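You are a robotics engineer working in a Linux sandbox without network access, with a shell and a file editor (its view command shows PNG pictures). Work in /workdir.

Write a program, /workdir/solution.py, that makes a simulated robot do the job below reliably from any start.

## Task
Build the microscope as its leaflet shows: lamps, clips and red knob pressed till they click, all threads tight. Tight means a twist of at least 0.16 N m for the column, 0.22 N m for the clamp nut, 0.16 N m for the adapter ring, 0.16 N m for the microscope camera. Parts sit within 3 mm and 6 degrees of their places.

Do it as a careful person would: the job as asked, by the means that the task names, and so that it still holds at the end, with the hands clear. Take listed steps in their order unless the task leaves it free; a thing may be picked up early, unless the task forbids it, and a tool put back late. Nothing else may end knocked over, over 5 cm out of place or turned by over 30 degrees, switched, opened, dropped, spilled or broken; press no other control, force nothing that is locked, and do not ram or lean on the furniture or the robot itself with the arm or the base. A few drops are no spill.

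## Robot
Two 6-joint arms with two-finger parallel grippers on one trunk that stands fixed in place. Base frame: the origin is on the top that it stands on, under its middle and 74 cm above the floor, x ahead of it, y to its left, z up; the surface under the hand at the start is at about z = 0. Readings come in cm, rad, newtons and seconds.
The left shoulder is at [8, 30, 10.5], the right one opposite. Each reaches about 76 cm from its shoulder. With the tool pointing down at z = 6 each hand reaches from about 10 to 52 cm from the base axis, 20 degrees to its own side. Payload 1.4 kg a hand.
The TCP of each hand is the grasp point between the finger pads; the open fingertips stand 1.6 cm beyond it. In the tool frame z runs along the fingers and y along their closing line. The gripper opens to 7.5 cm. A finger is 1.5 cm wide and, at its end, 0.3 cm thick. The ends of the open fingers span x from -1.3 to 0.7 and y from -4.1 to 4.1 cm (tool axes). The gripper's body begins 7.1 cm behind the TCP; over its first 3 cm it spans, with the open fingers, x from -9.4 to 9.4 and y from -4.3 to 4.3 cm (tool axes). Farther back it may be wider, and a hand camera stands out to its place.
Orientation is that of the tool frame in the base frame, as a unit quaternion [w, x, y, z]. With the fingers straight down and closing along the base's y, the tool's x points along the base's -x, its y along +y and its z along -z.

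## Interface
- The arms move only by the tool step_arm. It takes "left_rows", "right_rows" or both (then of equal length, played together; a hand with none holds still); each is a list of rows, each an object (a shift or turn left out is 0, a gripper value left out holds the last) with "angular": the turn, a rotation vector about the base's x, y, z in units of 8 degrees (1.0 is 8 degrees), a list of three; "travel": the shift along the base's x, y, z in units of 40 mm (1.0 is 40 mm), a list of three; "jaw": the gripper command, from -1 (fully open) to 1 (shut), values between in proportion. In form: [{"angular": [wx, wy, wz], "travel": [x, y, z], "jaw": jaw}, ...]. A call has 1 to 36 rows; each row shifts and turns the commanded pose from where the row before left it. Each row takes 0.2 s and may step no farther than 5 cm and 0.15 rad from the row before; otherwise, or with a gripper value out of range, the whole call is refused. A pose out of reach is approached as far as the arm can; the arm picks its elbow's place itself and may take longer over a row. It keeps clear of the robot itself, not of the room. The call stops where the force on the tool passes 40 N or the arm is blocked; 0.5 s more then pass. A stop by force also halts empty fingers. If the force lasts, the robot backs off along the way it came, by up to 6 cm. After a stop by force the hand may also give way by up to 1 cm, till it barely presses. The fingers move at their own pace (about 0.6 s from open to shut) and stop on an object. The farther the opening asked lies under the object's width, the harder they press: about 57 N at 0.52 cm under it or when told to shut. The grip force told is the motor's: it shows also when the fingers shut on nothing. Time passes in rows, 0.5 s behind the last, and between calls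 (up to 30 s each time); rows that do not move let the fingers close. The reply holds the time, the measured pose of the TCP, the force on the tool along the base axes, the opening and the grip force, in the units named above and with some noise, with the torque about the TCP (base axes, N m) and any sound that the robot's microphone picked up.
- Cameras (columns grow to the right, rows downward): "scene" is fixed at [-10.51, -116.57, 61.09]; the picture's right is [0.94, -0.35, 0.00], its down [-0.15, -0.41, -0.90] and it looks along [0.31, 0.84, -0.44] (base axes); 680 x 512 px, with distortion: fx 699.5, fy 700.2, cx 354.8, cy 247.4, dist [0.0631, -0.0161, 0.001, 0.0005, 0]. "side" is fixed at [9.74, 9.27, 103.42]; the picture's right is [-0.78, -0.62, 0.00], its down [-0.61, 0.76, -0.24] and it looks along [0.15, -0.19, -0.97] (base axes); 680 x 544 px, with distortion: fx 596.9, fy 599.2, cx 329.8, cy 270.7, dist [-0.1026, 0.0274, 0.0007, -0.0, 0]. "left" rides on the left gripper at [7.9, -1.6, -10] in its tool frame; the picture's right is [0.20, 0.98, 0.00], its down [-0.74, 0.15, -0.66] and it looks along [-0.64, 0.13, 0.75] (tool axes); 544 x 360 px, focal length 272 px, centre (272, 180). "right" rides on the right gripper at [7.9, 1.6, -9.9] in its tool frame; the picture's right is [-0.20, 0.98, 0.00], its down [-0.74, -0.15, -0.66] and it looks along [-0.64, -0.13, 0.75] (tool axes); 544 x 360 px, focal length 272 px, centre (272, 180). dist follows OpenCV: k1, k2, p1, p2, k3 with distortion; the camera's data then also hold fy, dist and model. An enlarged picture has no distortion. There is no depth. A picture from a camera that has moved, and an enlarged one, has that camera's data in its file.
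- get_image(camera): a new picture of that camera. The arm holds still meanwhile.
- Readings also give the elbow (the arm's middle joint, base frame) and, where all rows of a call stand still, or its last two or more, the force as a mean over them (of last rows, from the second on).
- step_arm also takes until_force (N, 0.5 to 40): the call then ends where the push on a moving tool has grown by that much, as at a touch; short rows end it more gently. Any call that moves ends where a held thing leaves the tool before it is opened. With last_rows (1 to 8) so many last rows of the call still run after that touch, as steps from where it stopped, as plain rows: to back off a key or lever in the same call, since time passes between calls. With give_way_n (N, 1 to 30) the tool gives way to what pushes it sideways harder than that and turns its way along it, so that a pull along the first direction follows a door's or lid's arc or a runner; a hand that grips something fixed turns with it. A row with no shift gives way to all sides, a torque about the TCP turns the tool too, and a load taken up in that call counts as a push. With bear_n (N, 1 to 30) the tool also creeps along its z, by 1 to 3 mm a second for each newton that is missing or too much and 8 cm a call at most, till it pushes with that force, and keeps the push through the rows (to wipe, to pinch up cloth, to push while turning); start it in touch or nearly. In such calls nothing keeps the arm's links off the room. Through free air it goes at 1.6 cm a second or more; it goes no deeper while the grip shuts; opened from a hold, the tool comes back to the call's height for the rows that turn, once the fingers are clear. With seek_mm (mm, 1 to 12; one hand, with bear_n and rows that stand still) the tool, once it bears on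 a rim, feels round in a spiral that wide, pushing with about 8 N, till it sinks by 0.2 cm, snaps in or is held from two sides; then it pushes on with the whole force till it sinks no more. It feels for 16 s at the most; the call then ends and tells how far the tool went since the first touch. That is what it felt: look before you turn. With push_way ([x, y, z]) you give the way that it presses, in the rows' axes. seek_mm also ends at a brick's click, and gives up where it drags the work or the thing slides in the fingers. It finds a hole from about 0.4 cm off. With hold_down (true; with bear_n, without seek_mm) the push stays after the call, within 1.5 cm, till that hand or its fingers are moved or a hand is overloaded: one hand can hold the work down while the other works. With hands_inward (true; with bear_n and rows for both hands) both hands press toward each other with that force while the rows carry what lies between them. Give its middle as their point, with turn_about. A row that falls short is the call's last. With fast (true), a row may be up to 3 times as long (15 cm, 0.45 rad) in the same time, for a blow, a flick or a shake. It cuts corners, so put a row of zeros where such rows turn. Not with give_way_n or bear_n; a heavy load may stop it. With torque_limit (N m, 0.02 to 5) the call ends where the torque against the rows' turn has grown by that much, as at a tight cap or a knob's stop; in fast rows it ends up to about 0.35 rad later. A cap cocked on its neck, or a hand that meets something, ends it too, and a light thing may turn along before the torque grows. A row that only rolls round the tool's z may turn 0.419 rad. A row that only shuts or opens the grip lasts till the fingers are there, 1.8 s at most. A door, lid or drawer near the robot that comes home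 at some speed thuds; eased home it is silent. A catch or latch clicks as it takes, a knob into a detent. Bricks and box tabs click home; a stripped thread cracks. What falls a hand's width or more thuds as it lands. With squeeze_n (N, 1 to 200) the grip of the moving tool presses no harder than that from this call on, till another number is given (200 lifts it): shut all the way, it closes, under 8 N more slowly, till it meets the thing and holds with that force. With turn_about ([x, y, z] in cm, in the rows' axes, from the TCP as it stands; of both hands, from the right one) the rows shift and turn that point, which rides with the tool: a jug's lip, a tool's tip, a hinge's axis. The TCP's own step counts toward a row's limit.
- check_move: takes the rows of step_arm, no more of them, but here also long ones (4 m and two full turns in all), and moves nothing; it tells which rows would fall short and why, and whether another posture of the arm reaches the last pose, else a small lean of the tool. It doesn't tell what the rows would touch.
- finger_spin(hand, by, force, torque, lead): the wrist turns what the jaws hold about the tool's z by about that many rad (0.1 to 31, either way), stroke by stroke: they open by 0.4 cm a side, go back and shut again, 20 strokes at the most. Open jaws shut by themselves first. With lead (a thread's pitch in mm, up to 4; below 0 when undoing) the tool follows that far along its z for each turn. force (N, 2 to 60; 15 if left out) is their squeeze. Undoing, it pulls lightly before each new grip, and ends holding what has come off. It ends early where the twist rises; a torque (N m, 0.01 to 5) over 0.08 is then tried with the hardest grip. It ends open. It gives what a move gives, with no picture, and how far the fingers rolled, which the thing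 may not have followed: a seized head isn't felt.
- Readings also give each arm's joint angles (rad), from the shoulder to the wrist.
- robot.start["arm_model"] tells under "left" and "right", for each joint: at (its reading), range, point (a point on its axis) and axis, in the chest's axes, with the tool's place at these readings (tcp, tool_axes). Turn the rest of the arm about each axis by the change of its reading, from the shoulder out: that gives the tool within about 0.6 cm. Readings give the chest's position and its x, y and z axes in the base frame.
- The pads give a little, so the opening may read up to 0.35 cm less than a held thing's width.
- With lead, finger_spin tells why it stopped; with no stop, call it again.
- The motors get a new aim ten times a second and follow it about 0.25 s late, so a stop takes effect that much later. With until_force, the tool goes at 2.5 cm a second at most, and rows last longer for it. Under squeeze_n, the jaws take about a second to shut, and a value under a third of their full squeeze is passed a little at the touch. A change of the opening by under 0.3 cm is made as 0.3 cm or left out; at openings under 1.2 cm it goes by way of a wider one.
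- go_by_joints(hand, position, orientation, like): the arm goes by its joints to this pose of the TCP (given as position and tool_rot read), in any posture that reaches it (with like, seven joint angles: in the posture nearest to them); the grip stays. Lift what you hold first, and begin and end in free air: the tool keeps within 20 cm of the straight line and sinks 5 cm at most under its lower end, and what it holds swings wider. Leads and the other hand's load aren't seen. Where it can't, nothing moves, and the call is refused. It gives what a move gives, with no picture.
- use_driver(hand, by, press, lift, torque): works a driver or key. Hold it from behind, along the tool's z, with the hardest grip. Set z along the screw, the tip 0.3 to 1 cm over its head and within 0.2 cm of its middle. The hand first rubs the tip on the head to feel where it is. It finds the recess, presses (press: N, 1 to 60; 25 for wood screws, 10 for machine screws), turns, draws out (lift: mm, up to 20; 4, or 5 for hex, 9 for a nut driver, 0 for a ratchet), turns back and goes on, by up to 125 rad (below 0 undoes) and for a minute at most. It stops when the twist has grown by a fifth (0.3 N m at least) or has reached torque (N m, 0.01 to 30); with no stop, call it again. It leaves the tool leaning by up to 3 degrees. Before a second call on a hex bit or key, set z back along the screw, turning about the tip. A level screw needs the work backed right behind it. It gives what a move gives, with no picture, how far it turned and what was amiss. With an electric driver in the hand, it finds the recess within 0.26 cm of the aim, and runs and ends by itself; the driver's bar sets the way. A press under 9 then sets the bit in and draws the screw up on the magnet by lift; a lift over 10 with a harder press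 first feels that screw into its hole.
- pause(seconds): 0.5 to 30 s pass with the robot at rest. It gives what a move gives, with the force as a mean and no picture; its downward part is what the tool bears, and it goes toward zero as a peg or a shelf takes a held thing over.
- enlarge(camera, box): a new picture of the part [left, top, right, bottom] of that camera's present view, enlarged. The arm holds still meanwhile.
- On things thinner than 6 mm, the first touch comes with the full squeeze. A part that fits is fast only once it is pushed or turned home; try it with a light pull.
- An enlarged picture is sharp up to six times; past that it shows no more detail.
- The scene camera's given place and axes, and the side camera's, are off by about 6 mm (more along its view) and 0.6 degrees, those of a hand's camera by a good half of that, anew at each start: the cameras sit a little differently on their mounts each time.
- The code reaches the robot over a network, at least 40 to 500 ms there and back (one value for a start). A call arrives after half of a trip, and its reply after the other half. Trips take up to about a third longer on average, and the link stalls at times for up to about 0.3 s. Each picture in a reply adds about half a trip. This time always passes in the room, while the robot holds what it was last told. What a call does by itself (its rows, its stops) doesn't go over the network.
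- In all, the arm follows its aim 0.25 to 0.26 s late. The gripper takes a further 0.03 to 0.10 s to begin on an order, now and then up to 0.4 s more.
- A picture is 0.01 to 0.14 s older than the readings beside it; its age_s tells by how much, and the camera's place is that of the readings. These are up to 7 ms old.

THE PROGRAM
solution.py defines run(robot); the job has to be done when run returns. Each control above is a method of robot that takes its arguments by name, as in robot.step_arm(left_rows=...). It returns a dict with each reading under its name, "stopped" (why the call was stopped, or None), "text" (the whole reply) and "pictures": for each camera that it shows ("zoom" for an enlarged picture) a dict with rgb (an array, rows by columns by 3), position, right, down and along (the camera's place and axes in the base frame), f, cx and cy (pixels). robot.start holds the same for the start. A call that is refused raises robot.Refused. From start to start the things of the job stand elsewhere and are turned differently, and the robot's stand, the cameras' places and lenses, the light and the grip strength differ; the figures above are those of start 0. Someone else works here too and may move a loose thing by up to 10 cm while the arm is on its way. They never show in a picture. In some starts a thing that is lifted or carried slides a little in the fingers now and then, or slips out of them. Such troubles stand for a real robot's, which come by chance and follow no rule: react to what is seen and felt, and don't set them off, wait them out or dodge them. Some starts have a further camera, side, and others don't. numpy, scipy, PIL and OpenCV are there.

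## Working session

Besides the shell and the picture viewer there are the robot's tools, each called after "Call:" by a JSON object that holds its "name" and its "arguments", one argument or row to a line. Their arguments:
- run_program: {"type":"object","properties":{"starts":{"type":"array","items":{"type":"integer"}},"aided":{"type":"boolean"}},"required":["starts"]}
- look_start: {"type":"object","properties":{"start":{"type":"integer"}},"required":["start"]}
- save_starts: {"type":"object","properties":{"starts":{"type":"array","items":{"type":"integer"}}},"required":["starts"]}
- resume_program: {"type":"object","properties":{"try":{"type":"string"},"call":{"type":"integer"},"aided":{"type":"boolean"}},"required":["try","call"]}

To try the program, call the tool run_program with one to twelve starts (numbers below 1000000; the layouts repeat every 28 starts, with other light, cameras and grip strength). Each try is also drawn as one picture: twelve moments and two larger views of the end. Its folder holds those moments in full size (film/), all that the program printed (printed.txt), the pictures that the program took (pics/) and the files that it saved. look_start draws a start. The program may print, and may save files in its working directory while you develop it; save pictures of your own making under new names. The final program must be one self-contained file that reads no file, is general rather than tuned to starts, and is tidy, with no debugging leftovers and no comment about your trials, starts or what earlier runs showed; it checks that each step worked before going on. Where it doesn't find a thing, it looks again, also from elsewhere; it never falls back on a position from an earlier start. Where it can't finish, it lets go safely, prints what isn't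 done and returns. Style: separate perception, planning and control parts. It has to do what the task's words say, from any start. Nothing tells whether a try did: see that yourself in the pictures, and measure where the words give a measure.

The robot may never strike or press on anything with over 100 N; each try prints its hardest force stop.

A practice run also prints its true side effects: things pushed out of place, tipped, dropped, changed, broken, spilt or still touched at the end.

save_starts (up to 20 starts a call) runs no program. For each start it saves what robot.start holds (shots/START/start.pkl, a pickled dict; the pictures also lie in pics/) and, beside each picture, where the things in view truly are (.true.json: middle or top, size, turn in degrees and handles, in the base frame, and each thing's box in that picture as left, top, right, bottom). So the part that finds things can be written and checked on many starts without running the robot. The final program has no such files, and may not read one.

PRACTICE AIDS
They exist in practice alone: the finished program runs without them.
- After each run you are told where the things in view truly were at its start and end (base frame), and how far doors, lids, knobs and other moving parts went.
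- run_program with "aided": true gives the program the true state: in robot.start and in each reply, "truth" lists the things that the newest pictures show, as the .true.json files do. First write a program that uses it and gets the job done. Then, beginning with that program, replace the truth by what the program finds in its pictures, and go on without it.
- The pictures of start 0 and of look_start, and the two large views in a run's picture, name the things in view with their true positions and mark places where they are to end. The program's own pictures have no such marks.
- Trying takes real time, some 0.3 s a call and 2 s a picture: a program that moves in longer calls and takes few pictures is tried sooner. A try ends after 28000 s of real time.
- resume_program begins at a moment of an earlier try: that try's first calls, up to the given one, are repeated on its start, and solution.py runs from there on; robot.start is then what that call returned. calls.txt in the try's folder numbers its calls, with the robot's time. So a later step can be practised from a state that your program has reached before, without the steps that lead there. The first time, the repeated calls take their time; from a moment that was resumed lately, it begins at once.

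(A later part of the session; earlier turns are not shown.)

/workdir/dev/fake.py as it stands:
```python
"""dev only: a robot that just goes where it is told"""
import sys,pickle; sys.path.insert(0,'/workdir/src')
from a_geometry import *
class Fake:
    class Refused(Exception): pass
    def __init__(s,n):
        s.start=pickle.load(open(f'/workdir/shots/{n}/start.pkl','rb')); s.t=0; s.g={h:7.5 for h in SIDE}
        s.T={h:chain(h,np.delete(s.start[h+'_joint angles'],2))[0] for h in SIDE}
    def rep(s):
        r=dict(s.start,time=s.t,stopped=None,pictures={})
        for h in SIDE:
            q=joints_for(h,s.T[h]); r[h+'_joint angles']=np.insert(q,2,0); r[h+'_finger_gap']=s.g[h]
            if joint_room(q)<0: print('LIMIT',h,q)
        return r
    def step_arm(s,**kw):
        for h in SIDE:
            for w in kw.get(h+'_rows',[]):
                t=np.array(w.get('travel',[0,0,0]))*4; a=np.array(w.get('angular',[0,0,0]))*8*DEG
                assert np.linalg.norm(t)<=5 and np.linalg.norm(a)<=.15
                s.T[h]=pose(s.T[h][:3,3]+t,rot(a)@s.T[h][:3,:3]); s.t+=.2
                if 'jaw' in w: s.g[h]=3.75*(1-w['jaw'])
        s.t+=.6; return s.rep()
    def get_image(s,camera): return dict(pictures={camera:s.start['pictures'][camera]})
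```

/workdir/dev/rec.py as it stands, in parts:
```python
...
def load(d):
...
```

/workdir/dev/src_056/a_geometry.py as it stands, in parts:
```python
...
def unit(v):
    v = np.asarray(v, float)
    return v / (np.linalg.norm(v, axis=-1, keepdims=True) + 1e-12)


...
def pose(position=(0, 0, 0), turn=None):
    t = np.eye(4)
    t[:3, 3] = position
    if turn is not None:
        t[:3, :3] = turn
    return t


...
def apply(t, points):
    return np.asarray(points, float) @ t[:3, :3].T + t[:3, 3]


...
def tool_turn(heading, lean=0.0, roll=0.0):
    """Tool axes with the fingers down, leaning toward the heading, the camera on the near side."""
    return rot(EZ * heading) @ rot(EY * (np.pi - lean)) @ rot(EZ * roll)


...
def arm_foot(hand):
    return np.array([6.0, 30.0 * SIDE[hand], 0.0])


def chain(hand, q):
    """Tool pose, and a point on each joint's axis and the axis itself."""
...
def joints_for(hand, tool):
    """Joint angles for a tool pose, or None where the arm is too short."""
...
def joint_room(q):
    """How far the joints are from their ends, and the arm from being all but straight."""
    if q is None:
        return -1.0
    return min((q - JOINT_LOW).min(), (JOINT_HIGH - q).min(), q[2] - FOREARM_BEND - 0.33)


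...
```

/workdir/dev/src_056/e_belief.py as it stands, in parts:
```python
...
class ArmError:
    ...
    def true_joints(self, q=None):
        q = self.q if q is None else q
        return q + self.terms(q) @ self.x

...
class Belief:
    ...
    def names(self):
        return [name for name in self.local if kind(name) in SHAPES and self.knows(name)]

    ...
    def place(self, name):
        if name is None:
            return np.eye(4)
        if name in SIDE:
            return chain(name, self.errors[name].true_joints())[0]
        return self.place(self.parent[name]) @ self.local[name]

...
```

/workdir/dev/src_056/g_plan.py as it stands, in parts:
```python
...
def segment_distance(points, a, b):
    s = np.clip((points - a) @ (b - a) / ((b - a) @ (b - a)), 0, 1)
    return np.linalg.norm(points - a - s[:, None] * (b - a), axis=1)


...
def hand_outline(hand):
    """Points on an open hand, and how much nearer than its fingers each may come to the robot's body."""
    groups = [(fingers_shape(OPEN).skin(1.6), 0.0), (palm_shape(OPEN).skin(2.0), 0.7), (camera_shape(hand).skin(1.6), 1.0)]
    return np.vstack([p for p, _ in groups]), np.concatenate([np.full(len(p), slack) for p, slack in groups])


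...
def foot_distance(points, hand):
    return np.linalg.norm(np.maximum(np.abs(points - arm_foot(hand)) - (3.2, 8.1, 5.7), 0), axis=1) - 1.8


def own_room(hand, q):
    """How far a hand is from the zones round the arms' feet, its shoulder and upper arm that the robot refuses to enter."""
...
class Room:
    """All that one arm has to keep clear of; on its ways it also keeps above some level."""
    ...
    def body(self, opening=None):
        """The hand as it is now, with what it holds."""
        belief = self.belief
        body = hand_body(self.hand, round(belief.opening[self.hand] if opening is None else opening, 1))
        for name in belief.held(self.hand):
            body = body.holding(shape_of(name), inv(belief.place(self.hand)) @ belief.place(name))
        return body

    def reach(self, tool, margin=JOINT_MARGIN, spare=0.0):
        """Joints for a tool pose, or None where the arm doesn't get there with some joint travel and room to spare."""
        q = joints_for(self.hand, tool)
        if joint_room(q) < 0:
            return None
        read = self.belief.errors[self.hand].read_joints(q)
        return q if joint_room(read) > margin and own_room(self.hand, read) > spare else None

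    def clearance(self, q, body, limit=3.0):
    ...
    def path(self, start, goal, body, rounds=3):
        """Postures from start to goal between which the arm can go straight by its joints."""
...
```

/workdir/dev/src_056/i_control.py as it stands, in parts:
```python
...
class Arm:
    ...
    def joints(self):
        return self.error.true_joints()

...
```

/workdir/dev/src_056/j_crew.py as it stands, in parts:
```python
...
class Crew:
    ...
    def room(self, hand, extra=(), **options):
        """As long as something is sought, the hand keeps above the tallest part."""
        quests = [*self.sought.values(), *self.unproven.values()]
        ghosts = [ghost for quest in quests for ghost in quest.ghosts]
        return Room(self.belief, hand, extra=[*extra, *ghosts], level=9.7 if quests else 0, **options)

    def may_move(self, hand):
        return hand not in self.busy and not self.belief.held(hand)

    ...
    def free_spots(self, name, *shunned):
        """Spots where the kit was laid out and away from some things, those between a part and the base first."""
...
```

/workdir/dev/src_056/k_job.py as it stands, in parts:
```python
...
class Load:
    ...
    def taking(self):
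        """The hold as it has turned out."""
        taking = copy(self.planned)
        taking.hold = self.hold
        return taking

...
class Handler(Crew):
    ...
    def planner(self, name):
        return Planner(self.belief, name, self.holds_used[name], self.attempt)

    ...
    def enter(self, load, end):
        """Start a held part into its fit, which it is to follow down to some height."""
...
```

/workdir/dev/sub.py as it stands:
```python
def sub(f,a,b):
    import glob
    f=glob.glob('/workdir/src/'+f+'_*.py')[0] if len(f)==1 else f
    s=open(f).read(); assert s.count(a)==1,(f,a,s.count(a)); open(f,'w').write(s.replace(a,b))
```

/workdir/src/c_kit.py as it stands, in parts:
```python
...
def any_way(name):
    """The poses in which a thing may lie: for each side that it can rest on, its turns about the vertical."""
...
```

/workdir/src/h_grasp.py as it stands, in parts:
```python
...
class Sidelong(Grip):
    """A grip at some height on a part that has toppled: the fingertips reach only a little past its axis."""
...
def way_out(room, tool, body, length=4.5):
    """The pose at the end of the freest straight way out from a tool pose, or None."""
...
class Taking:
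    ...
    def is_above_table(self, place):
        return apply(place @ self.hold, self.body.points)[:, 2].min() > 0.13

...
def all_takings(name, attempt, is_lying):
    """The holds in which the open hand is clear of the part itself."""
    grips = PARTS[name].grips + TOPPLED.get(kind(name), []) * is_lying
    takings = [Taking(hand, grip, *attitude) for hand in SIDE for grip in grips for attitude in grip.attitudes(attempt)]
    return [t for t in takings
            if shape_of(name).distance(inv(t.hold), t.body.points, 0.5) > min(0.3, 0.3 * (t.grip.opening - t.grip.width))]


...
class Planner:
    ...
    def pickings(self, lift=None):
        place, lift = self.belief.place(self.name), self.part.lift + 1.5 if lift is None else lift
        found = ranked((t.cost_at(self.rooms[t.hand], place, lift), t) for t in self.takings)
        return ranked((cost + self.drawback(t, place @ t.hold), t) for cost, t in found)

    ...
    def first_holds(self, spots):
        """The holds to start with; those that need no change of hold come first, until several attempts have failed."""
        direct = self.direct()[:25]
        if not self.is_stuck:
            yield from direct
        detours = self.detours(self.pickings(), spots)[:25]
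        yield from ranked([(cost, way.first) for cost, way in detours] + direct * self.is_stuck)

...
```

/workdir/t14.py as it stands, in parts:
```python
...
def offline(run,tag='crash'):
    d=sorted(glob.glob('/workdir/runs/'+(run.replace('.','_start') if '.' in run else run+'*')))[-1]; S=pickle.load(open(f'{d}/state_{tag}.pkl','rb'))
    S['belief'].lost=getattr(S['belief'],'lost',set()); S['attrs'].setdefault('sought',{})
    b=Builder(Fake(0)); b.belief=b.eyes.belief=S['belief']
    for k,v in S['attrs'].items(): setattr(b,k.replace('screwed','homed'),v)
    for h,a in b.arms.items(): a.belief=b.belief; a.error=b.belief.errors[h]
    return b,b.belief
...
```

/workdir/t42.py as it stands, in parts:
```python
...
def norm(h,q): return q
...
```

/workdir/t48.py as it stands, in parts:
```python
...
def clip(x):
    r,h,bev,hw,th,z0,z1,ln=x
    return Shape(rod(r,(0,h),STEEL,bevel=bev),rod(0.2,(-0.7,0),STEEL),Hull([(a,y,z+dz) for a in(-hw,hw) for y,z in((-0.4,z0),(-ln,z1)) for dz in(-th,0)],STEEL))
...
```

```bash
cd /workdir && cat dev/devrun.py; cat src/l_screw.py
```

```text
"""dev only: logging, overlays, checkpoints"""
import sys,os,time,pickle,traceback; sys.path[:0]=['/workdir/dev','/workdir/src']
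from rec import Rec
from m_build import *
np.set_printoptions(suppress=True,precision=2,linewidth=200)
class D: pass
def log(*w):
    D.f.write(f'{D.rec.n-1+D.n0} '+' '.join('%.2f'%x if isinstance(x,float) else str(x) for x in w)+'\n'); D.f.flush()
def overlay(eyes,view,name,fit):
    view.dev=getattr(view,'dev',[]); sh=shape_of(name)
    o=Outline(view,sh,fit.place,eyes.belief.things([name]),300) if fit.count else None
    if o is not None and len(o.points):
        px=view.project(apply(fit.place,o.points)); D.rec.note(n=view.n,name=name,camera=view.camera,place=fit.place,share=fit.share,tools={h:(eyes.belief.place(h+" fingers"),eyes.belief.opening[h]) for h in SIDE},px=px.astype(np.float32),ok=np.abs(o.match(px,2*fit.tolerance))<fit.tolerance)
def start(robot,n0=0):
    D.rec=Rec(robot); D.f=open('log.txt','w'); D.t0=time.time(); D.n0=n0
    for m in list(sys.modules.values()):
        if getattr(m,'__file__',None) and '/workdir/src/' in m.__file__: m.log=log; m.checkpoint=keep
    om,ov=Eyes.measure,Eyes.view
    def view(s,*a):
        v=ov(s,*a); v.n=D.rec.n-1; return v
    def measure(s,v,name,*a,**k):
        f=om(s,v,name,*a,**k)
        if f.count: log('   fit',v.hand[0],name,f.count,'%.2f/%.1f'%(f.share,f.surprise),'' if f.sound else 'BAD'); overlay(s,v,name,f)
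        return f
    Eyes.view,Eyes.measure=view,measure
    return D.rec
def save(b,tag,**kw):
    pickle.dump(dict(belief=b.belief,weights={h:a.weight for h,a in b.arms.items()},arms={h:(a.aim,a.trim) for h,a in b.arms.items()},attrs={k:v for k,v in vars(b).items() if k not in('robot','belief','eyes','arms') and not callable(v)},call=D.rec.n-1+D.n0,**kw),open(f'state_{tag}.pkl','wb')); log('SAVED',tag,'wall %d cpu %d'%(time.time()-D.t0,time.process_time()))
def keep(b,tag):
    save(b,tag if tag!='trouble' else 'trouble%d'%(D.rec.n-1+D.n0))
    D.bad=getattr(D,'bad',0)+1 if tag=='trouble' else 0
    if D.bad>3 or time.time()-D.t0>getattr(D,'limit',7200): raise RuntimeError('cut off')
def resume(robot,run,tag,call=None):
    """belief from a checkpoint; robot.start is the reply of that call"""
    import glob
    d=sorted(glob.glob('/workdir/runs/'+(run.replace('.','_start') if '.' in run else run+'*')))[-1]
    S=pickle.load(open(f'{d}/state_{tag}.pkl','rb')); S['call']=call or S['call']; open('n0','w').write(str(S['call']))
    S['belief'].lost=getattr(S['belief'],'lost',set()); S['attrs'].setdefault('sought',{})
    robot=start(robot,S['call']); b=Builder(robot,S['belief'])
    for k,v in S.get('attrs',{}).items(): setattr(b,k.replace('screwed','homed'),v)
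    for h,(aim,trim) in S.get('arms',{}).items(): b.arms[h].aim,b.arms[h].trim=aim,trim
    for h,w in S.get('weights',{}).items(): b.arms[h].weight=w
    if b.load:
        l=b.load; old=l.grip; l.part=PARTS[l.name]; l.grip=l.planned.grip=min(l.part.grips,key=lambda g:abs(g.width-old.width)+abs(g.tip-old.tip)+np.abs(np.subtract(g.at,old.at)).sum())
    return robot,b,b.belief,S
def heard(r): return [l for l in r['text'].split('\n') if not l.startswith(('left_','right_','time','chest','left joints','right joints','stops so'))]
def guard(b,f):
    try: f()
    except Exception as e:
        save(b,'crash'); tb=traceback.extract_tb(e.__traceback__); print('CRASH',D.rec.n-1+D.n0,repr(e),[f'{os.path.basename(t.filename)[:1]}:{t.name}:{t.lineno}' for t in tb[1:]])
def replay_aims(b,run,call):
    """bring the arms' aims from the checkpoint that `run` began with up to its call `call`"""
    import glob; from rec import load
    d=sorted(glob.glob('/workdir/runs/'+(run.replace('.','_start') if '.' in run else run+'*')))[-1]; n0=int(open(d+'/n0').read()); open('n0','w').write(str(call)); D.n0=call
    for n,name,kw,r in load(d):
        if name!='step_arm' or n+n0>call: continue
        for h,a in b.arms.items():
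            for w in kw.get(h+'_rows',[]): a.aim=pose(a.aim[:3,3]+4*np.array(w.get('travel',[0,0,0])),rot(np.array(w.get('angular',[0,0,0]))*8*DEG)@a.aim[:3,:3])
            if r['stopped'] and h+'_rows' in kw: a.aim=chain(h,np.delete(r[h+'_joint angles'],2))[0]
from k_job import *

# =====================================================================================
# The job, part 2: threads.
# =====================================================================================


class Screwing:
    """One hand at a part on its thread, turning it stroke by stroke; at is the hand's angle along the stroke."""

    def __init__(self, crew, name):
        self.crew, self.belief, self.name, self.thread = crew, crew.belief, name, PARTS[name].thread
        self.on_lens, self.twists = "lens" in self.belief.lineage(name), []
        self.turning = self.prepare(*self.choose())
        self.arm, self.at, self.turned = crew.arms[self.turning.hand], self.turning.length / 2, 0.0
        log("TURN", name, self.arm.hand, self.turning.lean / DEG, self.turning.length / DEG, self.turning.grip.tip)
        room = crew.room(self.arm.hand, other_arm=not crew.may_move(OTHER[self.arm.hand]))
        self.hover = way_out(room, self.arc(self.at)[0], self.turning.body)
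        if self.hover is None:
            raise NoWay(f"no way to the {name}")
        self.arm.open(self.turning.grip.round_about)
        crew.go(self.arm.hand, self.arm.posture(self.hover), self.turning.arc(0, self.turning.length)[::3])
        crew.eyes.measure_all(crew.eyes.picture(self.arm.hand))
        if not self.look() and not crew.confirm(name, OTHER[self.arm.hand]):
            raise Missing(name)
        self.arm.line(self.arc(self.at)[0])

    def choose(self):
        """How one hand is to turn the part, and how the other one is to hold what would turn along."""
        belief, name, drags = self.belief, self.name, self.thread.drags
        ways = ([way for _, way in steadied_turnings(belief, name, self.crew.planner)] if drags else
                [(turning, None) for turning in turnings(belief, name)])
        for turning, taking in ways[:25]:
            stops = [(turning, turning.tool(turning.length / 2, 0.1))]
            stops += [(taking, belief.place(drags) @ taking.hold)] if drags else []
            if all(way_out(self.crew.room(way.hand, other_arm=False), tool, way.body) is not None for way, tool in stops):
                return turning, taking
        raise NoWay(f"no way to turn the {name}")

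    def prepare(self, turning, taking):
        if taking:
            self.crew.steady([(0, taking)])
        return turning

    @property
    def height(self):
        return self.crew.miss_of(self.name)[2]

    def arc(self, end):
        return self.turning.arc(self.at, end, self.height)[1:]

    def look(self):
        foot = points_of(self.name, self.belief.place(self.name) @ upright(0, 0, -1), (-1, 5.5))
        return self.crew.inspect(self.arm.hand, self.name, foot)

    def square(self, angle):
        """The first angle from a given one on at which the fingers meet the part's faces squarely."""
        if is_round(self.name):
            return angle
        yaw = yaw_of(self.belief.place(self.name)) - self.turning.facing
        return angle + (self.turning.first - angle - yaw + 3 * DEG) % (np.pi / 2) - 3 * DEG

    def reach_back(self, start):
        """Swing the open hand to where the next stroke can begin."""
        for opening in (self.turning.grip.round_about, None):
            goal = self.square(start)
            if opening or abs(goal - self.at) > 2 * DEG:
                self.arm.line(*self.arc(goal), step=1.9, opening=opening)
                self.at = goal
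                self.look()

    def steered(self, tools):
        """Strokes on the lens tend to swing the focus arm round the column: lean against that on the way."""
        if not self.on_lens or self.crew.busy:
            return tools
        swing = np.clip(1.5 * ARM_LENGTH * self.crew.miss_of("focus arm")[5], -0.8, 0.8)
        aside = swing * self.belief.place("focus arm")[:3, 0]
        return [shifted(tool, -aside * min(1, (len(tools) - 1 - i) / 2)) for i, tool in enumerate(tools)]

    def turn(self, end, squeeze):
        """Grip the part if need be, and turn it; tells the twist at the end, or None if the fingers came off."""
        arm, belief, angle = self.arm, self.belief, end - self.at
        grip = dict(opening=0, squeeze_n=squeeze) if belief.opening[arm.hand] > self.turning.grip.width + 0.4 else {}
        try:
            arm.line(*self.steered(self.arc(end)), push=2, step=1.9, rest=1, **grip)
            twist = np.sign(angle) * arm.twist(belief.place(self.name)[:3, 3])
        except Trouble:
            twist, short = None, rotvec(arm.tool @ inv(self.turning.tool(end)))[2]
            end, angle = end - short, angle - short
        self.at, self.turned = end, self.turned + max(angle, 0.1)
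        descent = min(self.thread.pitch * angle / (2 * np.pi), max(self.height, 0))
        belief.local[self.name] = belief.local[self.name] @ upright(0, 0, -descent, -angle)
        belief.loosen(self.name, spread((0.008, 0.008, 0.04 * abs(angle)), (0.2, 0.2, 5 * shows_yaw(self.name))))
        belief.loosen("base", in_plane(belief.place("base"), 0.01, 0.05, 0, 0))
        self.crew.allow_creep(0.8 if self.on_lens else 0.35)
        self.twists.append(twist or 0.0)
        log("turn", angle / DEG, twist, arm.force, self.crew.miss_of("focus arm")[5] / DEG if self.on_lens else 0.0, self.height, belief.opening[arm.hand])
        return twist

    def stroke(self, squeeze, most=np.inf):
        """One stroke, in short pieces where it may meet a firm seat; tells the twist at its end."""
        self.reach_back(max(0, (self.turning.length - most) / 2) if is_round(self.name) else 0)
        end, wary = min(self.turning.length, self.at + most), self.height < 0.17 and not self.on_lens
        for angle in np.linspace(self.at, end, 2 + int((end - self.at) / (36 * DEG)) * wary)[1:]:
            twist = self.turn(angle, squeeze)
            if twist is None or twist > 0.24:
                break
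        return twist or 0.0

    def run_down(self, turns):
        """Make some turns, or fewer if the part meets with a twist; tells whether it did."""
        goal = self.turned + 2 * np.pi * turns
        while self.turned < goal:
            if self.stroke(self.thread.squeeze) > 0.24:
                return True
        return False

    def tighten(self):
        """Turn on till a fresh grip, too, meets with more than the twist that is asked for and the arm's own friction."""
        squeeze = self.thread.squeeze
        for _ in range(8):
            if not self.run_down(9):
                raise Trouble(f"the {self.name} turns without getting tight")
            twist = self.stroke(squeeze, 25 * DEG)
            friction = np.clip(np.median(self.twists[:5]), 0.03, 0.15)
            if max(twist - 0.2, np.mean(sorted(self.twists[-10:])[-4:]) - friction - 0.06) > self.thread.tight:
                return
            squeeze = min(squeeze * (1.25 if twist > 0.2 else 1), 200)
        raise Trouble(f"the {self.name} doesn't get tight")

    def leave(self):
        self.arm.line(*self.arc(self.turning.length / 2), step=1.9, opening=self.turning.grip.round_about)
        self.look()
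        self.arm.line(self.hover)
        self.crew.let_be()


class Ratchet(Screwing):
    """A hand at the camera, whose lens lies loosely in its arm.

    While the other hand holds the lens, a turn of the camera draws both threads between them tight; while it doesn't,
    all three parts turn together."""

    def prepare(self, turning, taking):
        self.pinch, self.holder = taking, self.crew.arms[taking.hand]
        self.low = turning.whole.first - turning.first
        self.high = self.low + turning.length
        log("RATCHET", self.low / DEG, self.high / DEG, taking.lean / DEG, taking.heading / DEG)
        return turning.whole

    def pull(self):
        """One stroke against the held lens, in short pieces; tells the greatest twist."""
        most = 0.0
        for angle in np.linspace(self.low, self.high, 2 + int((self.high - self.low) / (10 * DEG)))[1:]:
            twist = self.turn(angle, self.thread.squeeze)
            most = max(most, twist or 0.0)
            if twist is None or most > self.thread.tight + 0.2:
                break
        self.arm.relax()
        return most

    def tighten(self):
        """Pull till two strokes running meet with more than the twist asked for and the arm's own friction."""
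        crew, squeeze, twists = self.crew, self.thread.squeeze, []
        self.reach_back(max(0, self.low - np.pi / 2))
        self.turn(self.low, squeeze)
        crew.busy.add(self.arm.hand)
        crew.close_on(self.thread.drags, [(0, self.pinch)], squeeze)
        while len(twists) < 14:
            twists.append(self.pull())
            self.holder.open(self.pinch.grip.ajar)
            if len(twists) > 1 and min(twists[-2:]) > self.thread.tight + 0.2:
                return self.dismiss_holder()
            self.turn(self.low, squeeze)
            squeeze *= 1.2 if 0.2 < twists[-1] <= self.thread.tight + 0.2 else 1
            crew.shut_on(self.thread.drags, self.pinch, squeeze)
        raise Trouble(f"the {self.name} doesn't get tight")

    def dismiss_holder(self):
        self.holder.relax()
        self.holder.open(self.pinch.grip.opening)
        self.crew.withdraw(self.holder.hand)
        self.crew.park(self.holder.hand, [self.arm.posture(tool) for tool in self.turning.arc(0, self.turning.length)[::3]])
        self.crew.busy.clear()

    def face_front(self):
        """Turn the camera till it is square with the base."""
        for _ in range(6):
            self.reach_back(0)
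            askew = self.crew.yaw_on_base(self.name)
            log("askew", askew / DEG)
            if abs(askew) < 1.5 * DEG:
                break
            self.turn(min((self.at + askew + 4 * DEG) % np.pi - 4 * DEG, self.turning.length), self.thread.squeeze)
```

```bash
cd /workdir && python - <<'E'
import sys; sys.path.insert(0,'dev')
from sub import sub
sub('g','''def own_room(hand, q):
    """How far a hand is from the zones round the arms' feet, its shoulder and upper arm that the robot refuses to enter."""
    is_folded, is_across = q[2] + 0.3 * q[3] >= 2.3, SIDE[hand] * q[0] < -1.0
    if not is_folded and not is_across:
        return np.inf
    (tool, joints, _), (points, slack) = chain(hand, q), hand_outline(hand)
''','''def own_room(error, q):
    """How far a hand is from the zones round the arms' feet, its shoulder and upper arm that the robot refuses to enter."""
    hand = error.hand
    is_folded, is_across = q[2] + 0.3 * q[3] >= 2.3, SIDE[hand] * q[0] < -1.0
    if not is_folded and not is_across:
        return np.inf
    q = error.read_joints(q)
    (tool, joints, _), (points, slack) = chain(hand, q), hand_outline(hand)
''')
sub('g','''    """All that one arm has to keep clear of; on its ways it also keeps above some level."""

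    def __init__(self, belief, hand, leave_out=(), extra=(), other_arm=True, swept=(), apart=1.5, level=0.0):
        self.belief, self.hand, self.level = belief, hand, level
''','''    """All that one arm has to keep clear of; on its ways it also keeps above some level.

    A daring arm may reach for a pose that the robot might refuse as too near its own body."""

    def __init__(self, belief, hand, leave_out=(), extra=(), other_arm=True, swept=(), apart=1.5, level=0.0, daring=False):
        self.belief, self.hand, self.level, self.error, self.daring = belief, hand, level, belief.errors[hand], daring
''')
sub('g','''        read = self.belief.errors[self.hand].read_joints(q)
        return q if joint_room(read) > margin and own_room(self.hand, read) > spare else None
''','''        return q if joint_room(self.error.read_joints(q)) > margin and own_room(self.error, q) + 0.6 * self.daring > spare else None
''')
sub('g','own_room(self.hand, q) + 0.8,','own_room(self.error, q) + 0.8,')
sub('g','now, mount, body = belief.errors[hand].true_joints(),','now, mount, body = room.error.true_joints(),')
sub('h','own_room(self.hand, room.belief.errors[self.hand].read_joints(low))))','own_room(room.error, low)))')
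sub('h','Room(belief, hand, leave_out, other_arm=False) for','Room(belief, hand, leave_out, other_arm=False, daring=True) for')
sub('h','t.hold, spare=0.8) is not None)','t.hold, spare=1.4) is not None)')
sub('k','self.room(hand, other_arm=not self.may_move(OTHER[hand])), tool, taking.body)','self.room(hand, other_arm=not self.may_move(OTHER[hand]), daring=True), tool, taking.body)')
sub('j','''        arm, room = self.arms[hand], self.room(hand, extra, apart=0.5)''','''        arm, room = self.arms[hand], self.room(hand, extra, apart=0.5, daring=True)''')
E
grep -n "own_room" src/*.py dev/*.py | cut -c1-140
cat > t80.py <<'E'
from t14 import *
from rec import load
for run,tag in (('056.80','trouble829'),('056.80','trouble874'),('053.24','lens')):
  b,B=offline(run,tag); name='adapter'; b.unproven={}
  for att in range(3):
    b.attempt=att; pl=b.planner(name); p=B.place(name); out=[]
    for c,t in pl.first_holds(b.free_spots(name)):
        q=joints_for(t.hand,p@t.hold); w=way_out(b.room(t.hand,other_arm=False,daring=True),p@t.hold,t.body)
        o=(t.hand,round(t.heading/DEG),round(t.lean/DEG),t.grip.tip,round(float(own_room(B.errors[t.hand],q)),2),w is not None)
        if o not in out: out.append(o)
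    print(run,att,len(pl.pickings()),out[:5])
L=load('/workdir/runs/053_start24')
class E0:
    hand='right'
    def read_joints(s,q): return q
for e in L:
    if e[1]=='step_arm' and 798<e[0]<828 and 'right_rows' in e[2]: print(e[0],e[3]['right_position'],round(own_room(E0(),np.delete(e[3]['right_joint angles'],2)),2),'other arm' in e[3]['text'])
E
python t80.py
```

```text
src/g_plan.py:77:def own_room(error, q):
src/g_plan.py:121:        return q if joint_room(self.error.read_joints(q)) > margin and own_room(self.error, q) + 0.6 * self.daring > spare
src/g_plan.py:131:        least = min(limit, own.min(), own_room(self.error, q) + 0.8, segment_distance(lens, joints[2], joints[3])[0] - 4.6
src/h_grasp.py:264:                + 0.8 * max(0, 2 - own_room(room.error, low)))
056.80 0 0 []
056.80 1 0 []
056.80 2 0 []
056.80 0 0 []
056.80 1 0 []
056.80 2 0 []
053.24 0 0 []
053.24 1 1 [('left', 17, -37, 0.25, -0.43, True)]
053.24 2 0 []
799 [14.86, 25.8, 6.58] -0.5 False
802 [14.86, 25.87, 6.16] -0.71 True
805 [14.83, 25.9, 6.17] -0.72 False
806 [13.91, 19.31, 8.34] 0.25 False
808 [16.64, 27.18, 9.41] 3.03 True
810 [16.58, 27.23, 9.26] 2.82 True
813 [16.6, 27.28, 9.27] 2.9 False
814 [14.93, 25.16, 14.98] 6.38 False
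816 [25.48, -35.06, 21.07] inf False
818 [17.47, 26.68, 6.37] 2.46 False
821 [15.97, 27.57, 4.91] 0.8 False
823 [14.96, 28.6, 3.34] -0.26 False
824 [15.11, 29.1, 3.43] -0.17 False
825 [15.27, 28.95, 3.4] -0.03 False
826 [15.29, 28.93, 3.4] -0.01 False
827 [15.27, 28.64, 3.24] -0.04 False
```

```bash
cd /workdir && python - <<'E'
import sys; sys.path.insert(0,'dev')
from sub import sub
sub('g','''                   rod(7.0, (0, 17), BLACK, arm_foot(OTHER[hand])[:2]))''','''                   *[rod(radius, z, BLACK, arm_foot(OTHER[hand])[:2]) for radius, z in ((5.0, (0, 7)), (7.0, (7, 17)))])''')
E
sed -i '/^L=load/,$d' t80.py; python t80.py
```

```text
056.80 0 0 []
056.80 1 0 []
056.80 2 0 []
056.80 0 0 []
056.80 1 0 []
056.80 2 0 []
053.24 0 0 []
053.24 1 1 [('left', 17, -37, 0.25, -0.43, True)]
053.24 2 0 []
```

```bash
cd /workdir && cat > t81.py <<'E'
from t14 import *
for run,tag in (('056.80','trouble874'),('053.24','lens')):
  b,B=offline(run,tag); name='adapter'; b.attempt=1; pl=b.planner(name); p=B.place(name); out=[]
  print(p[:3,3],[ (n,B.place(n)[:3,3].round(1)) for n in B.names() if B.parent[n] is None])
  for t in pl.takings:
    if t.hand!='right' or not t.is_above_table(p): continue
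    room=pl.rooms[t.hand]; q=room.reach(p@t.hold)
    q0=joints_for(t.hand,p@t.hold)
    if joint_room(q0)<0: continue
    pts=apply(p@t.hold,t.body.points); d,i=room.trees[0][0].query(pts)
    out.append((round(float(own_room(room.error,q0)),2),round(t.heading/DEG),round(t.lean/DEG),t.grip.tip,q is not None,round(float(joint_room(room.error.read_joints(q0))),2),round(float(room.clearance(q0,t.body,.6)),2),round(float(d.min()),2),room.trees[0][0].data[i[d.argmin()]].round(1)))
  for o in sorted(out,key=lambda o:-o[0])[:10]: print(o)
E
python t81.py
```

```text
[13.73 28.58  0.  ] [('base', array([28.1, -6.4, -0. ])), ('tray', array([ 25.5, -36.7,   0.1])), ('camera', array([19.9, 10. ,  0. ])), ('adapter', array([13.7, 28.6,  0. ]))]
(0.43, 137, 47, 0.8, True, 0.12, -0.06, 0.23, array([11.1, 25.2, 10.3]))
(0.33, 137, 47, 0.25, True, 0.14, -0.07, 0.23, array([11.1, 25.2,  9.5]))
(-0.07, 125, 47, 0.8, True, 0.46, -0.22, 0.08, array([12.9, 29.1, 13.7]))
(-0.14, 125, 47, 0.25, True, 0.47, -0.14, 0.16, array([10.5, 24.6, 12.8]))
(-0.19, 125, 40, 0.8, True, 0.21, -0.17, 0.13, array([11.7, 25.9, 12.8]))
(-0.24, 125, 40, 0.25, True, 0.22, -0.07, 0.2, array([10.3, 27.5,  6.1]))
(-0.42, 113, 47, 0.8, True, 0.65, -0.16, 0.09, array([18.7, 12. ,  3.2]))
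(-0.47, 113, 47, 0.25, True, 0.65, -0.09, 0.17, array([10.7, 28.3,  2.6]))
(-0.49, 113, 40, 0.8, True, 0.42, -0.15, 0.12, array([10.7, 28.3,  3.5]))
(-0.53, 113, 40, 0.25, True, 0.42, -0.05, 0.09, array([10.7, 28.3,  3.5]))
[13.84 28.61  0.  ] [('base', array([28.2, -6.3, -0. ])), ('tray', array([ 25.6, -36.7,   0.1])), ('camera', array([15.8, 16.4,  0.1])), ('adapter', array([13.8, 28.6,  0. ]))]
(0.54, 137, 47, 0.8, True, 0.11, -0.08, 0.22, array([12.9, 29.1, 13.7]))
(0.44, 137, 47, 0.25, True, 0.13, -0.14, 0.16, array([11.1, 25.2,  9.5]))
(0.04, 125, 47, 0.8, True, 0.46, -0.2, 0.1, array([12.9, 29.1, 13.7]))
(-0.04, 125, 47, 0.25, True, 0.46, -0.16, 0.11, array([18.3, 15.9,  3.3]))
(-0.08, 125, 40, 0.8, True, 0.2, -0.13, 0.16, array([10.6, 27.5,  7. ]))
(-0.13, 125, 40, 0.25, True, 0.21, -0.07, 0.23, array([10.5, 24.6,  7.8]))
(-0.31, 113, 47, 0.8, True, 0.65, -0.14, 0.06, array([18.5, 14.7,  4.1]))
(-0.36, 113, 47, 0.25, True, 0.65, -0.12, 0.08, array([17.9, 15.2,  0.8]))
(-0.38, 113, 40, 0.8, True, 0.41, -0.09, 0.11, array([18.2, 14.5,  2.7]))
(-0.42, 113, 40, 0.25, True, 0.42, -0.08, 0.17, array([17. , 14.8,  4.2]))
```

```bash
cd /workdir && python - <<'E'
import sys; sys.path.insert(0,'dev')
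from sub import sub
sub('g','''                   *[rod(radius, z, BLACK, arm_foot(OTHER[hand])[:2]) for radius, z in ((5.0, (0, 7)), (7.0, (7, 17)))])''','''                   *[rod(radius, z, BLACK, arm_foot(OTHER[hand])[:2]) for radius, z in ((4.5, (0, 7)), (6.2, (7, 17)))])''')
sub('g','''def foot_distance(points, hand):
    return np.linalg.norm(np.maximum(np.abs(points - arm_foot(hand)) - (3.2, 8.1, 5.7), 0), axis=1) - 1.8
''','''def foot_distance(points, hand):
    """How far points are from the zone round an arm's foot and shoulder."""
    plate = np.linalg.norm(np.maximum(np.abs(points - arm_foot(hand)) - (3.2, 8.1, 5.7), 0), axis=1) - 1.8
    return np.minimum(plate, np.linalg.norm(points - arm_foot(hand) - 10.1 * EZ, axis=1) - 7.4)
''')
sub('g','''    shoulder = np.linalg.norm(points - joints[0] - 10.1 * EZ, axis=1) - 7.4
    zones = np.min([foot_distance(points, hand), shoulder, segment_distance(points, joints[1], joints[2]) - 4.5], axis=0)
''','''    zones = np.minimum(foot_distance(points, hand), segment_distance(points, joints[1], joints[2]) - 4.5)
''')
E
cat >> t80.py <<'E'
L=load('/workdir/runs/053_start24')
class E0:
    hand='right'
    def read_joints(s,q): return q
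for e in L:
    if e[1]=='step_arm' and 798<e[0]<828 and 'right_rows' in e[2]: print(e[0],e[3]['right_position'],round(own_room(E0(),np.delete(e[3]['right_joint angles'],2)),2),'other arm' in e[3]['text'])
E
python t80.py
```

```text
056.80 0 0 []
056.80 1 0 []
056.80 2 0 []
056.80 0 0 []
056.80 1 0 []
056.80 2 0 []
053.24 0 0 []
053.24 1 1 [('left', 17, -37, 0.25, -0.43, True)]
053.24 2 0 []
799 [14.86, 25.8, 6.58] -2.19 False
802 [14.86, 25.87, 6.16] -2.15 True
805 [14.83, 25.9, 6.17] -2.18 False
806 [13.91, 19.31, 8.34] 0.25 False
808 [16.64, 27.18, 9.41] -2.36 True
810 [16.58, 27.23, 9.26] -2.52 True
813 [16.6, 27.28, 9.27] -2.48 False
814 [14.93, 25.16, 14.98] -0.31 False
816 [25.48, -35.06, 21.07] inf False
818 [17.47, 26.68, 6.37] 1.61 False
821 [15.97, 27.57, 4.91] -0.08 False
823 [14.96, 28.6, 3.34] -1.45 False
824 [15.11, 29.1, 3.43] -1.59 False
825 [15.27, 28.95, 3.4] -1.45 False
826 [15.29, 28.93, 3.4] -1.47 False
827 [15.27, 28.64, 3.24] -1.46 False
```

```bash
cd /workdir && python - <<'E'
import sys; sys.path.insert(0,'dev')
from sub import sub
sub('g','def foot_distance(points, hand):','def foot_distance(points, hand, shoulder):')
sub('g','- 10.1 * EZ, axis=1) - 7.4)','- 10.1 * EZ, axis=1) - shoulder)')
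sub('g','foot_distance(points, OTHER[hand])','foot_distance(points, OTHER[hand], 5.5)')
sub('g','foot_distance(points, hand), segment','foot_distance(points, hand, 7.4), segment')
E
python t80.py
```

```text
056.80 0 0 []
056.80 1 0 []
056.80 2 0 []
056.80 0 0 []
056.80 1 0 []
056.80 2 0 []
053.24 0 0 []
053.24 1 1 [('left', 17, -37, 0.25, -0.43, True)]
053.24 2 0 []
799 [14.86, 25.8, 6.58] -0.5 False
802 [14.86, 25.87, 6.16] -0.71 True
805 [14.83, 25.9, 6.17] -0.72 False
806 [13.91, 19.31, 8.34] 0.25 False
808 [16.64, 27.18, 9.41] -0.46 True
810 [16.58, 27.23, 9.26] -0.62 True
813 [16.6, 27.28, 9.27] -0.58 False
814 [14.93, 25.16, 14.98] 1.59 False
816 [25.48, -35.06, 21.07] inf False
818 [17.47, 26.68, 6.37] 2.46 False
821 [15.97, 27.57, 4.91] 0.8 False
823 [14.96, 28.6, 3.34] -0.26 False
824 [15.11, 29.1, 3.43] -0.17 False
825 [15.27, 28.95, 3.4] -0.03 False
826 [15.29, 28.93, 3.4] -0.01 False
827 [15.27, 28.64, 3.24] -0.04 False
```

```bash
cd /workdir && python t81.py | cut -c1-120 | grep -v base
```

```text
(0.43, 137, 47, 0.8, True, 0.12, -0.02, 0.28, array([12. , 28.3, 12. ]))
(0.33, 137, 47, 0.25, True, 0.14, -0.12, 0.18, array([12. , 28.3, 11.2]))
(-0.07, 125, 47, 0.8, True, 0.46, 0.0, 0.24, array([10.7, 26. ,  9.5]))
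(-0.14, 125, 47, 0.25, True, 0.47, 0.07, 0.31, array([10.7, 26. ,  8.7]))
(-0.31, 125, 40, 0.8, True, 0.21, -0.08, 0.21, array([10.7, 26. ,  7.8]))
(-0.42, 113, 47, 0.8, True, 0.65, -0.11, 0.09, array([18.7, 12. ,  3.2]))
(-0.58, 113, 47, 0.25, True, 0.65, -0.04, 0.24, array([11.3, 26.7,  8.7]))
(-0.76, 125, 40, 0.25, False, 0.22, -0.03, 0.27, array([11.3, 26.7, 12.8]))
(-1.03, 113, 40, 0.8, False, 0.42, -0.23, 0.22, array([10.2, 28.3,  7. ]))
(-1.14, 101, 47, 0.8, False, 0.76, -0.34, 0.16, array([11. , 28.3,  7. ]))
(0.54, 137, 47, 0.8, True, 0.11, -0.06, 0.24, array([10.1, 25.4, 12. ]))
(0.44, 137, 47, 0.25, True, 0.13, -0.18, 0.12, array([12. , 28.3, 11.2]))
(0.04, 125, 47, 0.8, True, 0.46, -0.1, 0.18, array([10.7, 26. , 10.3]))
(-0.04, 125, 47, 0.25, True, 0.46, -0.09, 0.11, array([18.3, 15.9,  3.3]))
(-0.28, 125, 40, 0.8, True, 0.2, -0.12, 0.18, array([11.3, 26.7, 13.7]))
(-0.31, 113, 47, 0.8, True, 0.65, -0.14, 0.06, array([18.5, 14.7,  4.1]))
(-0.54, 113, 47, 0.25, True, 0.65, -0.13, 0.08, array([17.9, 15.2,  0.8]))
(-0.73, 125, 40, 0.25, False, 0.21, -0.09, 0.21, array([11.3, 26.7, 12.8]))
(-0.99, 113, 40, 0.8, False, 0.41, -0.19, 0.11, array([18.2, 14.5,  2.7]))
(-1.07, 101, 47, 0.8, False, 0.76, -0.27, 0.06, array([14.2, 13.9,  4.3]))
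```

```bash
cd /workdir && python - <<'E'
import sys; sys.path.insert(0,'dev')
from sub import sub
sub('g','''                   *[rod(radius, z, BLACK, arm_foot(OTHER[hand])[:2]) for radius, z in ((4.5, (0, 7)), (6.2, (7, 17)))])''','''                   rod(4.0, (0, 14), BLACK, arm_foot(OTHER[hand])[:2]))''')
sub('g','SIDE[hand] * q[0] < -1.0','SIDE[hand] * q[0] < -0.85')
E
sed -i '/^L=load/,$d' t80.py; python t80.py; python t81.py | cut -c1-120 | grep -v base | head -5
```

```text
056.80 0 1 [('right', 132, 49, 0.8, 0.29, True)]
056.80 1 1 [('right', 137, 47, 0.25, 0.34, True)]
056.80 2 1 [('right', 129, 50, 0.8, 0.18, True)]
056.80 0 1 [('right', 132, 49, 0.8, 0.28, True)]
056.80 1 1 [('right', 137, 47, 0.25, 0.33, True)]
056.80 2 1 [('right', 129, 50, 0.8, 0.17, True)]
053.24 0 1 [('right', 132, 49, 0.8, 0.39, True)]
053.24 1 2 [('right', 137, 47, 0.25, 0.44, True), ('left', 17, -37, 0.25, -0.43, True)]
053.24 2 1 [('right', 129, 50, 0.8, 0.28, True)]
(0.43, 137, 47, 0.8, True, 0.12, 0.54, 0.68, array([15. , 29.9,  0.6]))
(0.33, 137, 47, 0.25, True, 0.14, 0.26, 0.66, array([ 8.6, 27. , 12.2]))
(-0.07, 125, 47, 0.8, True, 0.46, -0.09, 0.21, array([ 8.6, 27. , 13.1]))
(-0.14, 125, 47, 0.25, True, 0.47, -0.15, 0.15, array([ 9.2, 27.6, 12.2]))
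(-0.31, 125, 40, 0.8, True, 0.21, -0.05, 0.25, array([ 9.6, 28.3, 14. ]))
```

```bash
cd /workdir && cat > t82.py <<'E'
from t14 import *
import collections
for name in ('adapter','knob','ring light','nut','camera'):
    b,B=offline('054.31','knob'); 
    up=[r[0] for r in any_way(name) if r[0][2,2]<-.9][0]; ly=[r[0] for r in any_way(name) if abs(r[0][2,2])<.1]
    T=[t for t in all_takings(name,0,True) if t.hand=='left']
    print(name)
    for g in {t.grip for t in T}:
        def low(t,p): return apply(p@t.hold,t.body.points)[:,2].min()
        rows={}
        for t in T:
            if t.grip is g and abs(t.lean)>1.9:
                a=low(t,up); l=max(low(t,r) for r in ly); k=round(t.lean/DEG)
                rows[k]=max(rows.get(k,(-9,-9)),(round(float(a),1),round(float(l),1)),key=lambda x:x[1])
        if rows: print('  ',g.width,round(g.tip+.5,2),g.along,sorted(rows.items()))
E
python t82.py
```

```text
adapter
   3.6 0.5 None [(-139, (0.3, -1.5)), (-132, (0.1, -0.1)), (-125, (-1.9, 0.8)), (-118, (-3.8, 0.8)), (-111, (-5.0, 0.7)), (111, (-4.6, 0.7)), (118, (-3.6, 0.7)), (125, (-2.3, 0.7)), (132, (-1.1, 0.7)), (139, (0.1, 0.4))]
   3.6 0.9 None [(-139, (-0.1, -1.5)), (-132, (-0.3, -0.1)), (-125, (-2.3, 0.8)), (-118, (-4.2, 0.8)), (-111, (-5.4, 0.7)), (111, (-5.0, 0.7)), (118, (-4.0, 0.7)), (125, (-2.7, 0.7)), (132, (-1.5, 0.7)), (139, (-0.3, 0.4))]
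knob
   2.22 1.0 None [(-139, (-1.0, -1.9)), (-132, (-1.2, -0.5)), (-125, (-3.1, 0.4)), (-118, (-4.5, 0.4)), (-111, (-6.0, 0.3)), (111, (-5.8, 0.3)), (118, (-4.7, 0.3)), (125, (-3.4, 0.3)), (132, (-2.2, 0.3)), (139, (-0.9, -0.0))]
   2.22 0.4 None [(-139, (-0.4, -1.9)), (-132, (-0.6, -0.5)), (-125, (-2.5, 0.4)), (-118, (-3.9, 0.4)), (-111, (-5.4, 0.3)), (111, (-5.2, 0.3)), (118, (-4.1, 0.3)), (125, (-2.8, 0.3)), (132, (-1.6, 0.3)), (139, (-0.3, -0.0))]
ring light
   5.6 1.5 None [(-139, (-0.9, -0.4)), (-132, (-1.1, 0.9)), (-125, (-3.1, 1.8)), (-118, (-4.9, 1.8)), (-111, (-6.2, 1.8)), (111, (-5.8, 1.7)), (118, (-4.7, 1.7)), (125, (-3.5, 1.7)), (132, (-2.3, 1.7)), (139, (-1.0, 1.4))]
   5.6 0.6 None [(-139, (0.0, -0.4)), (-132, (-0.2, 0.9)), (-125, (-2.2, 1.8)), (-118, (-4.0, 1.8)), (-111, (-5.3, 1.8)), (111, (-4.9, 1.7)), (118, (-3.8, 1.7)), (125, (-2.6, 1.7)), (132, (-1.4, 1.7)), (139, (-0.1, 1.4))]
nut
   3.6 1.5 None [(-139, (-0.8, -1.4)), (-132, (-1.0, -0.1)), (-125, (-3.0, 0.8)), (-118, (-4.8, 0.8)), (-111, (-6.1, 0.8)), (111, (-5.7, 0.7)), (118, (-4.6, 0.7)), (125, (-3.4, 0.7)), (132, (-2.2, 0.7)), (139, (-1.0, 0.4))]
camera
   4.8 2.5 90 [(-139, (0.1, -0.9)), (-132, (-0.1, 0.5)), (-125, (-2.1, 1.4)), (-118, (-3.9, 1.4)), (-111, (-5.2, 1.4)), (111, (-4.8, 1.3)), (118, (-3.7, 1.3)), (125, (-2.5, 1.3)), (132, (-1.3, 1.3)), (139, (-0.0, 1.0))]
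   4.8 2.5 0 [(-139, (0.1, -0.9)), (-132, (-0.1, 0.5)), (-125, (-2.1, 1.4)), (-118, (-3.9, 1.4)), (-111, (-5.2, 1.4)), (111, (-4.8, 1.3)), (118, (-3.7, 1.3)), (125, (-2.5, 1.3)), (132, (-1.3, 1.3)), (139, (-0.0, 1.0))]
```

```bash
cd /workdir && python - <<'E'
import sys; sys.path.insert(0,'dev')
from sub import sub
sub('h','''        super().__init__(width, None, height - 0.5, cost=cost, **options)

    def tool(self, heading, lean):
        turn = tool_turn(heading, lean)
        pad = PAD @ turn.T
        beyond = pad @ unit(turn[:, 2] * (1, 1, 0))
        touching = pad[np.abs(beyond.max() - np.clip(0.33 * self.width, 0.35, 1.0) - beyond) < 0.08]
        return self.frame @ pose((*self.at, self.tip + 0.5) - touching.mean(0), turn)
''','''        super().__init__(width, None, height - 0.5, cost=cost, **options)
        self.past = np.clip(0.33 * width, 0.35, 1.0)

    def tool(self, heading, lean):
        turn = tool_turn(heading, lean)
        pad = PAD @ turn.T
        beyond = pad @ unit(turn[:, 2] * (1, 1, 0))
        touching = pad[np.abs(beyond.max() - self.past - beyond) < 0.08]
        return self.frame @ pose((*self.at, self.tip + 0.5) - touching.mean(0), turn)


class Upturned(Sidelong):
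    """A spare grip that takes a part which lies upside down, and lays it on its side."""

    leans = np.array([-135, -133, 135, 137, 139, 141]) * DEG

    def __init__(self, width, height, **options):
        super().__init__(width, height, spare=True, **options)
        self.past = 0.5 * self.past + 0.1
''')
sub('h','Sidelong(2.22, 0.4, spare=True)','Upturned(2.22, 0.2)')
sub('h','Sidelong(5.6, 0.6, spare=True)','Upturned(5.6, 0.6)')
sub('h','Sidelong(2.38, 0.4, spare=True)','Upturned(3.6, 0.8)')
sub('h','Sidelong(3.6, 0.5, spare=True)','Upturned(3.6, 0.45)')
sub('h','''"camera": [Sidelong(4.8, 2.5, along=a) for a in (0, 90)],''','''"camera": [grip for a in (0, 90) for grip in (Sidelong(4.8, 2.5, along=a), Upturned(4.8, 1.8, along=a))],''')
E
python t82.py | cut -c1-220 | grep -v "111"; (python t70.py knob 3 2; python t70.py adapter 3 2 ) > o1.txt 2>&1 &
(cd /workdir; python t70.py nut 2 3; python t70.py "ring light" 3 2;  python t70.py camera 2 9) > o2.txt 2>&1; wait; cat o1.txt o2.txt
```

```text
adapter
   3.6 0.45 None [(-135, (0.1, -0.3)), (-133, (0.0, 0.1)), (135, (-0.4, 1.1)), (137, (0.0, 1.1)), (139, (0.4, 0.8)), (141, (0.8, 0.5))]
knob
   2.22 0.2 None [(-135, (-0.5, -0.8)), (-133, (-0.5, -0.5)), (135, (-0.8, 0.5)), (137, (-0.4, 0.5)), (139, (-0.1, 0.2)), (141, (0.4, 0.0))]
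ring light
   5.6 0.6 None [(-135, (-0.2, 0.7)), (-133, (-0.3, 1.1)), (135, (-0.7, 2.1)), (137, (-0.3, 2.1)), (139, (0.1, 1.8)), (141, (0.4, 1.3))]
nut
   3.6 0.8 None [(-135, (-0.4, -0.3)), (-133, (-0.4, 0.1)), (135, (-0.8, 1.1)), (137, (-0.4, 1.1)), (139, (-0.1, 0.8)), (141, (0.3, 0.5))]
camera
   4.8 1.8 0 [(-135, (0.6, 0.3)), (-133, (0.5, 0.7)), (135, (0.1, 1.7)), (137, (0.5, 1.7)), (139, (0.9, 1.4)), (141, (1.2, 0.9))]
   4.8 1.8 90 [(-135, (0.6, 0.3)), (-133, (0.5, 0.7)), (135, (0.1, 1.7)), (137, (0.5, 1.7)), (139, (0.9, 1.4)), (141, (1.2, 0.9))]
knob 2 [ 0. -0.  1.]
    NOPICK NOPICK move lamp bracket NOWAY3 move spacer NOPICK move screen bracket NOWAY6 move lens NOWAY5 75s
    NOPICK NOPICK move spacer NOPICK move lamp bracket FAILS(336) NOPICK move screen bracket NOWAY4 move lamp bracket FAILS(332) NOWAY2 48s
    NOPICK NOPICK move screen bracket NOWAY2 move lamp bracket NOPICK move spacer NOWAY12 move lens NOWAY7 56s
adapter 2 [ 0. -0.  1.]
    NOWAY67 NOWAY51 NOWAY37 NOWAY33 NOWAY69 NOWAY69 55s
    NOWAY53 NOWAY47 move camera table89,z2(6.2)w3.6 32s
    table89,z2(5.3)w3.6 8s
nut 3 [ 0. -0.  1.]
    NOWAY7 NOPICK move lens table89,z2(6.3)w3.6 24s
    NOWAY2 NOPICK move camera NOWAY7 move lens NOPICK move adapter NOWAY10 NOPICK 44s
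ring light 2 [ 0. -0.  1.]
    NOWAY2 NOPICK move focus arm NOWAY2 NOPICK NOWAY4 NOWAY2 40s
    NOPICK NOPICK move focus arm NOPICK move monitor NOPICK move monitor NOPICK move monitor NOPICK 35s
    NOPICK NOPICK move focus arm NOPICK NOPICK NOPICK NOPICK 19s
camera 9 [ 0. -0.  1.]
    table89,z2(5.1)w4.8 16s
    table89,z2(5.2)w4.8 11s
```

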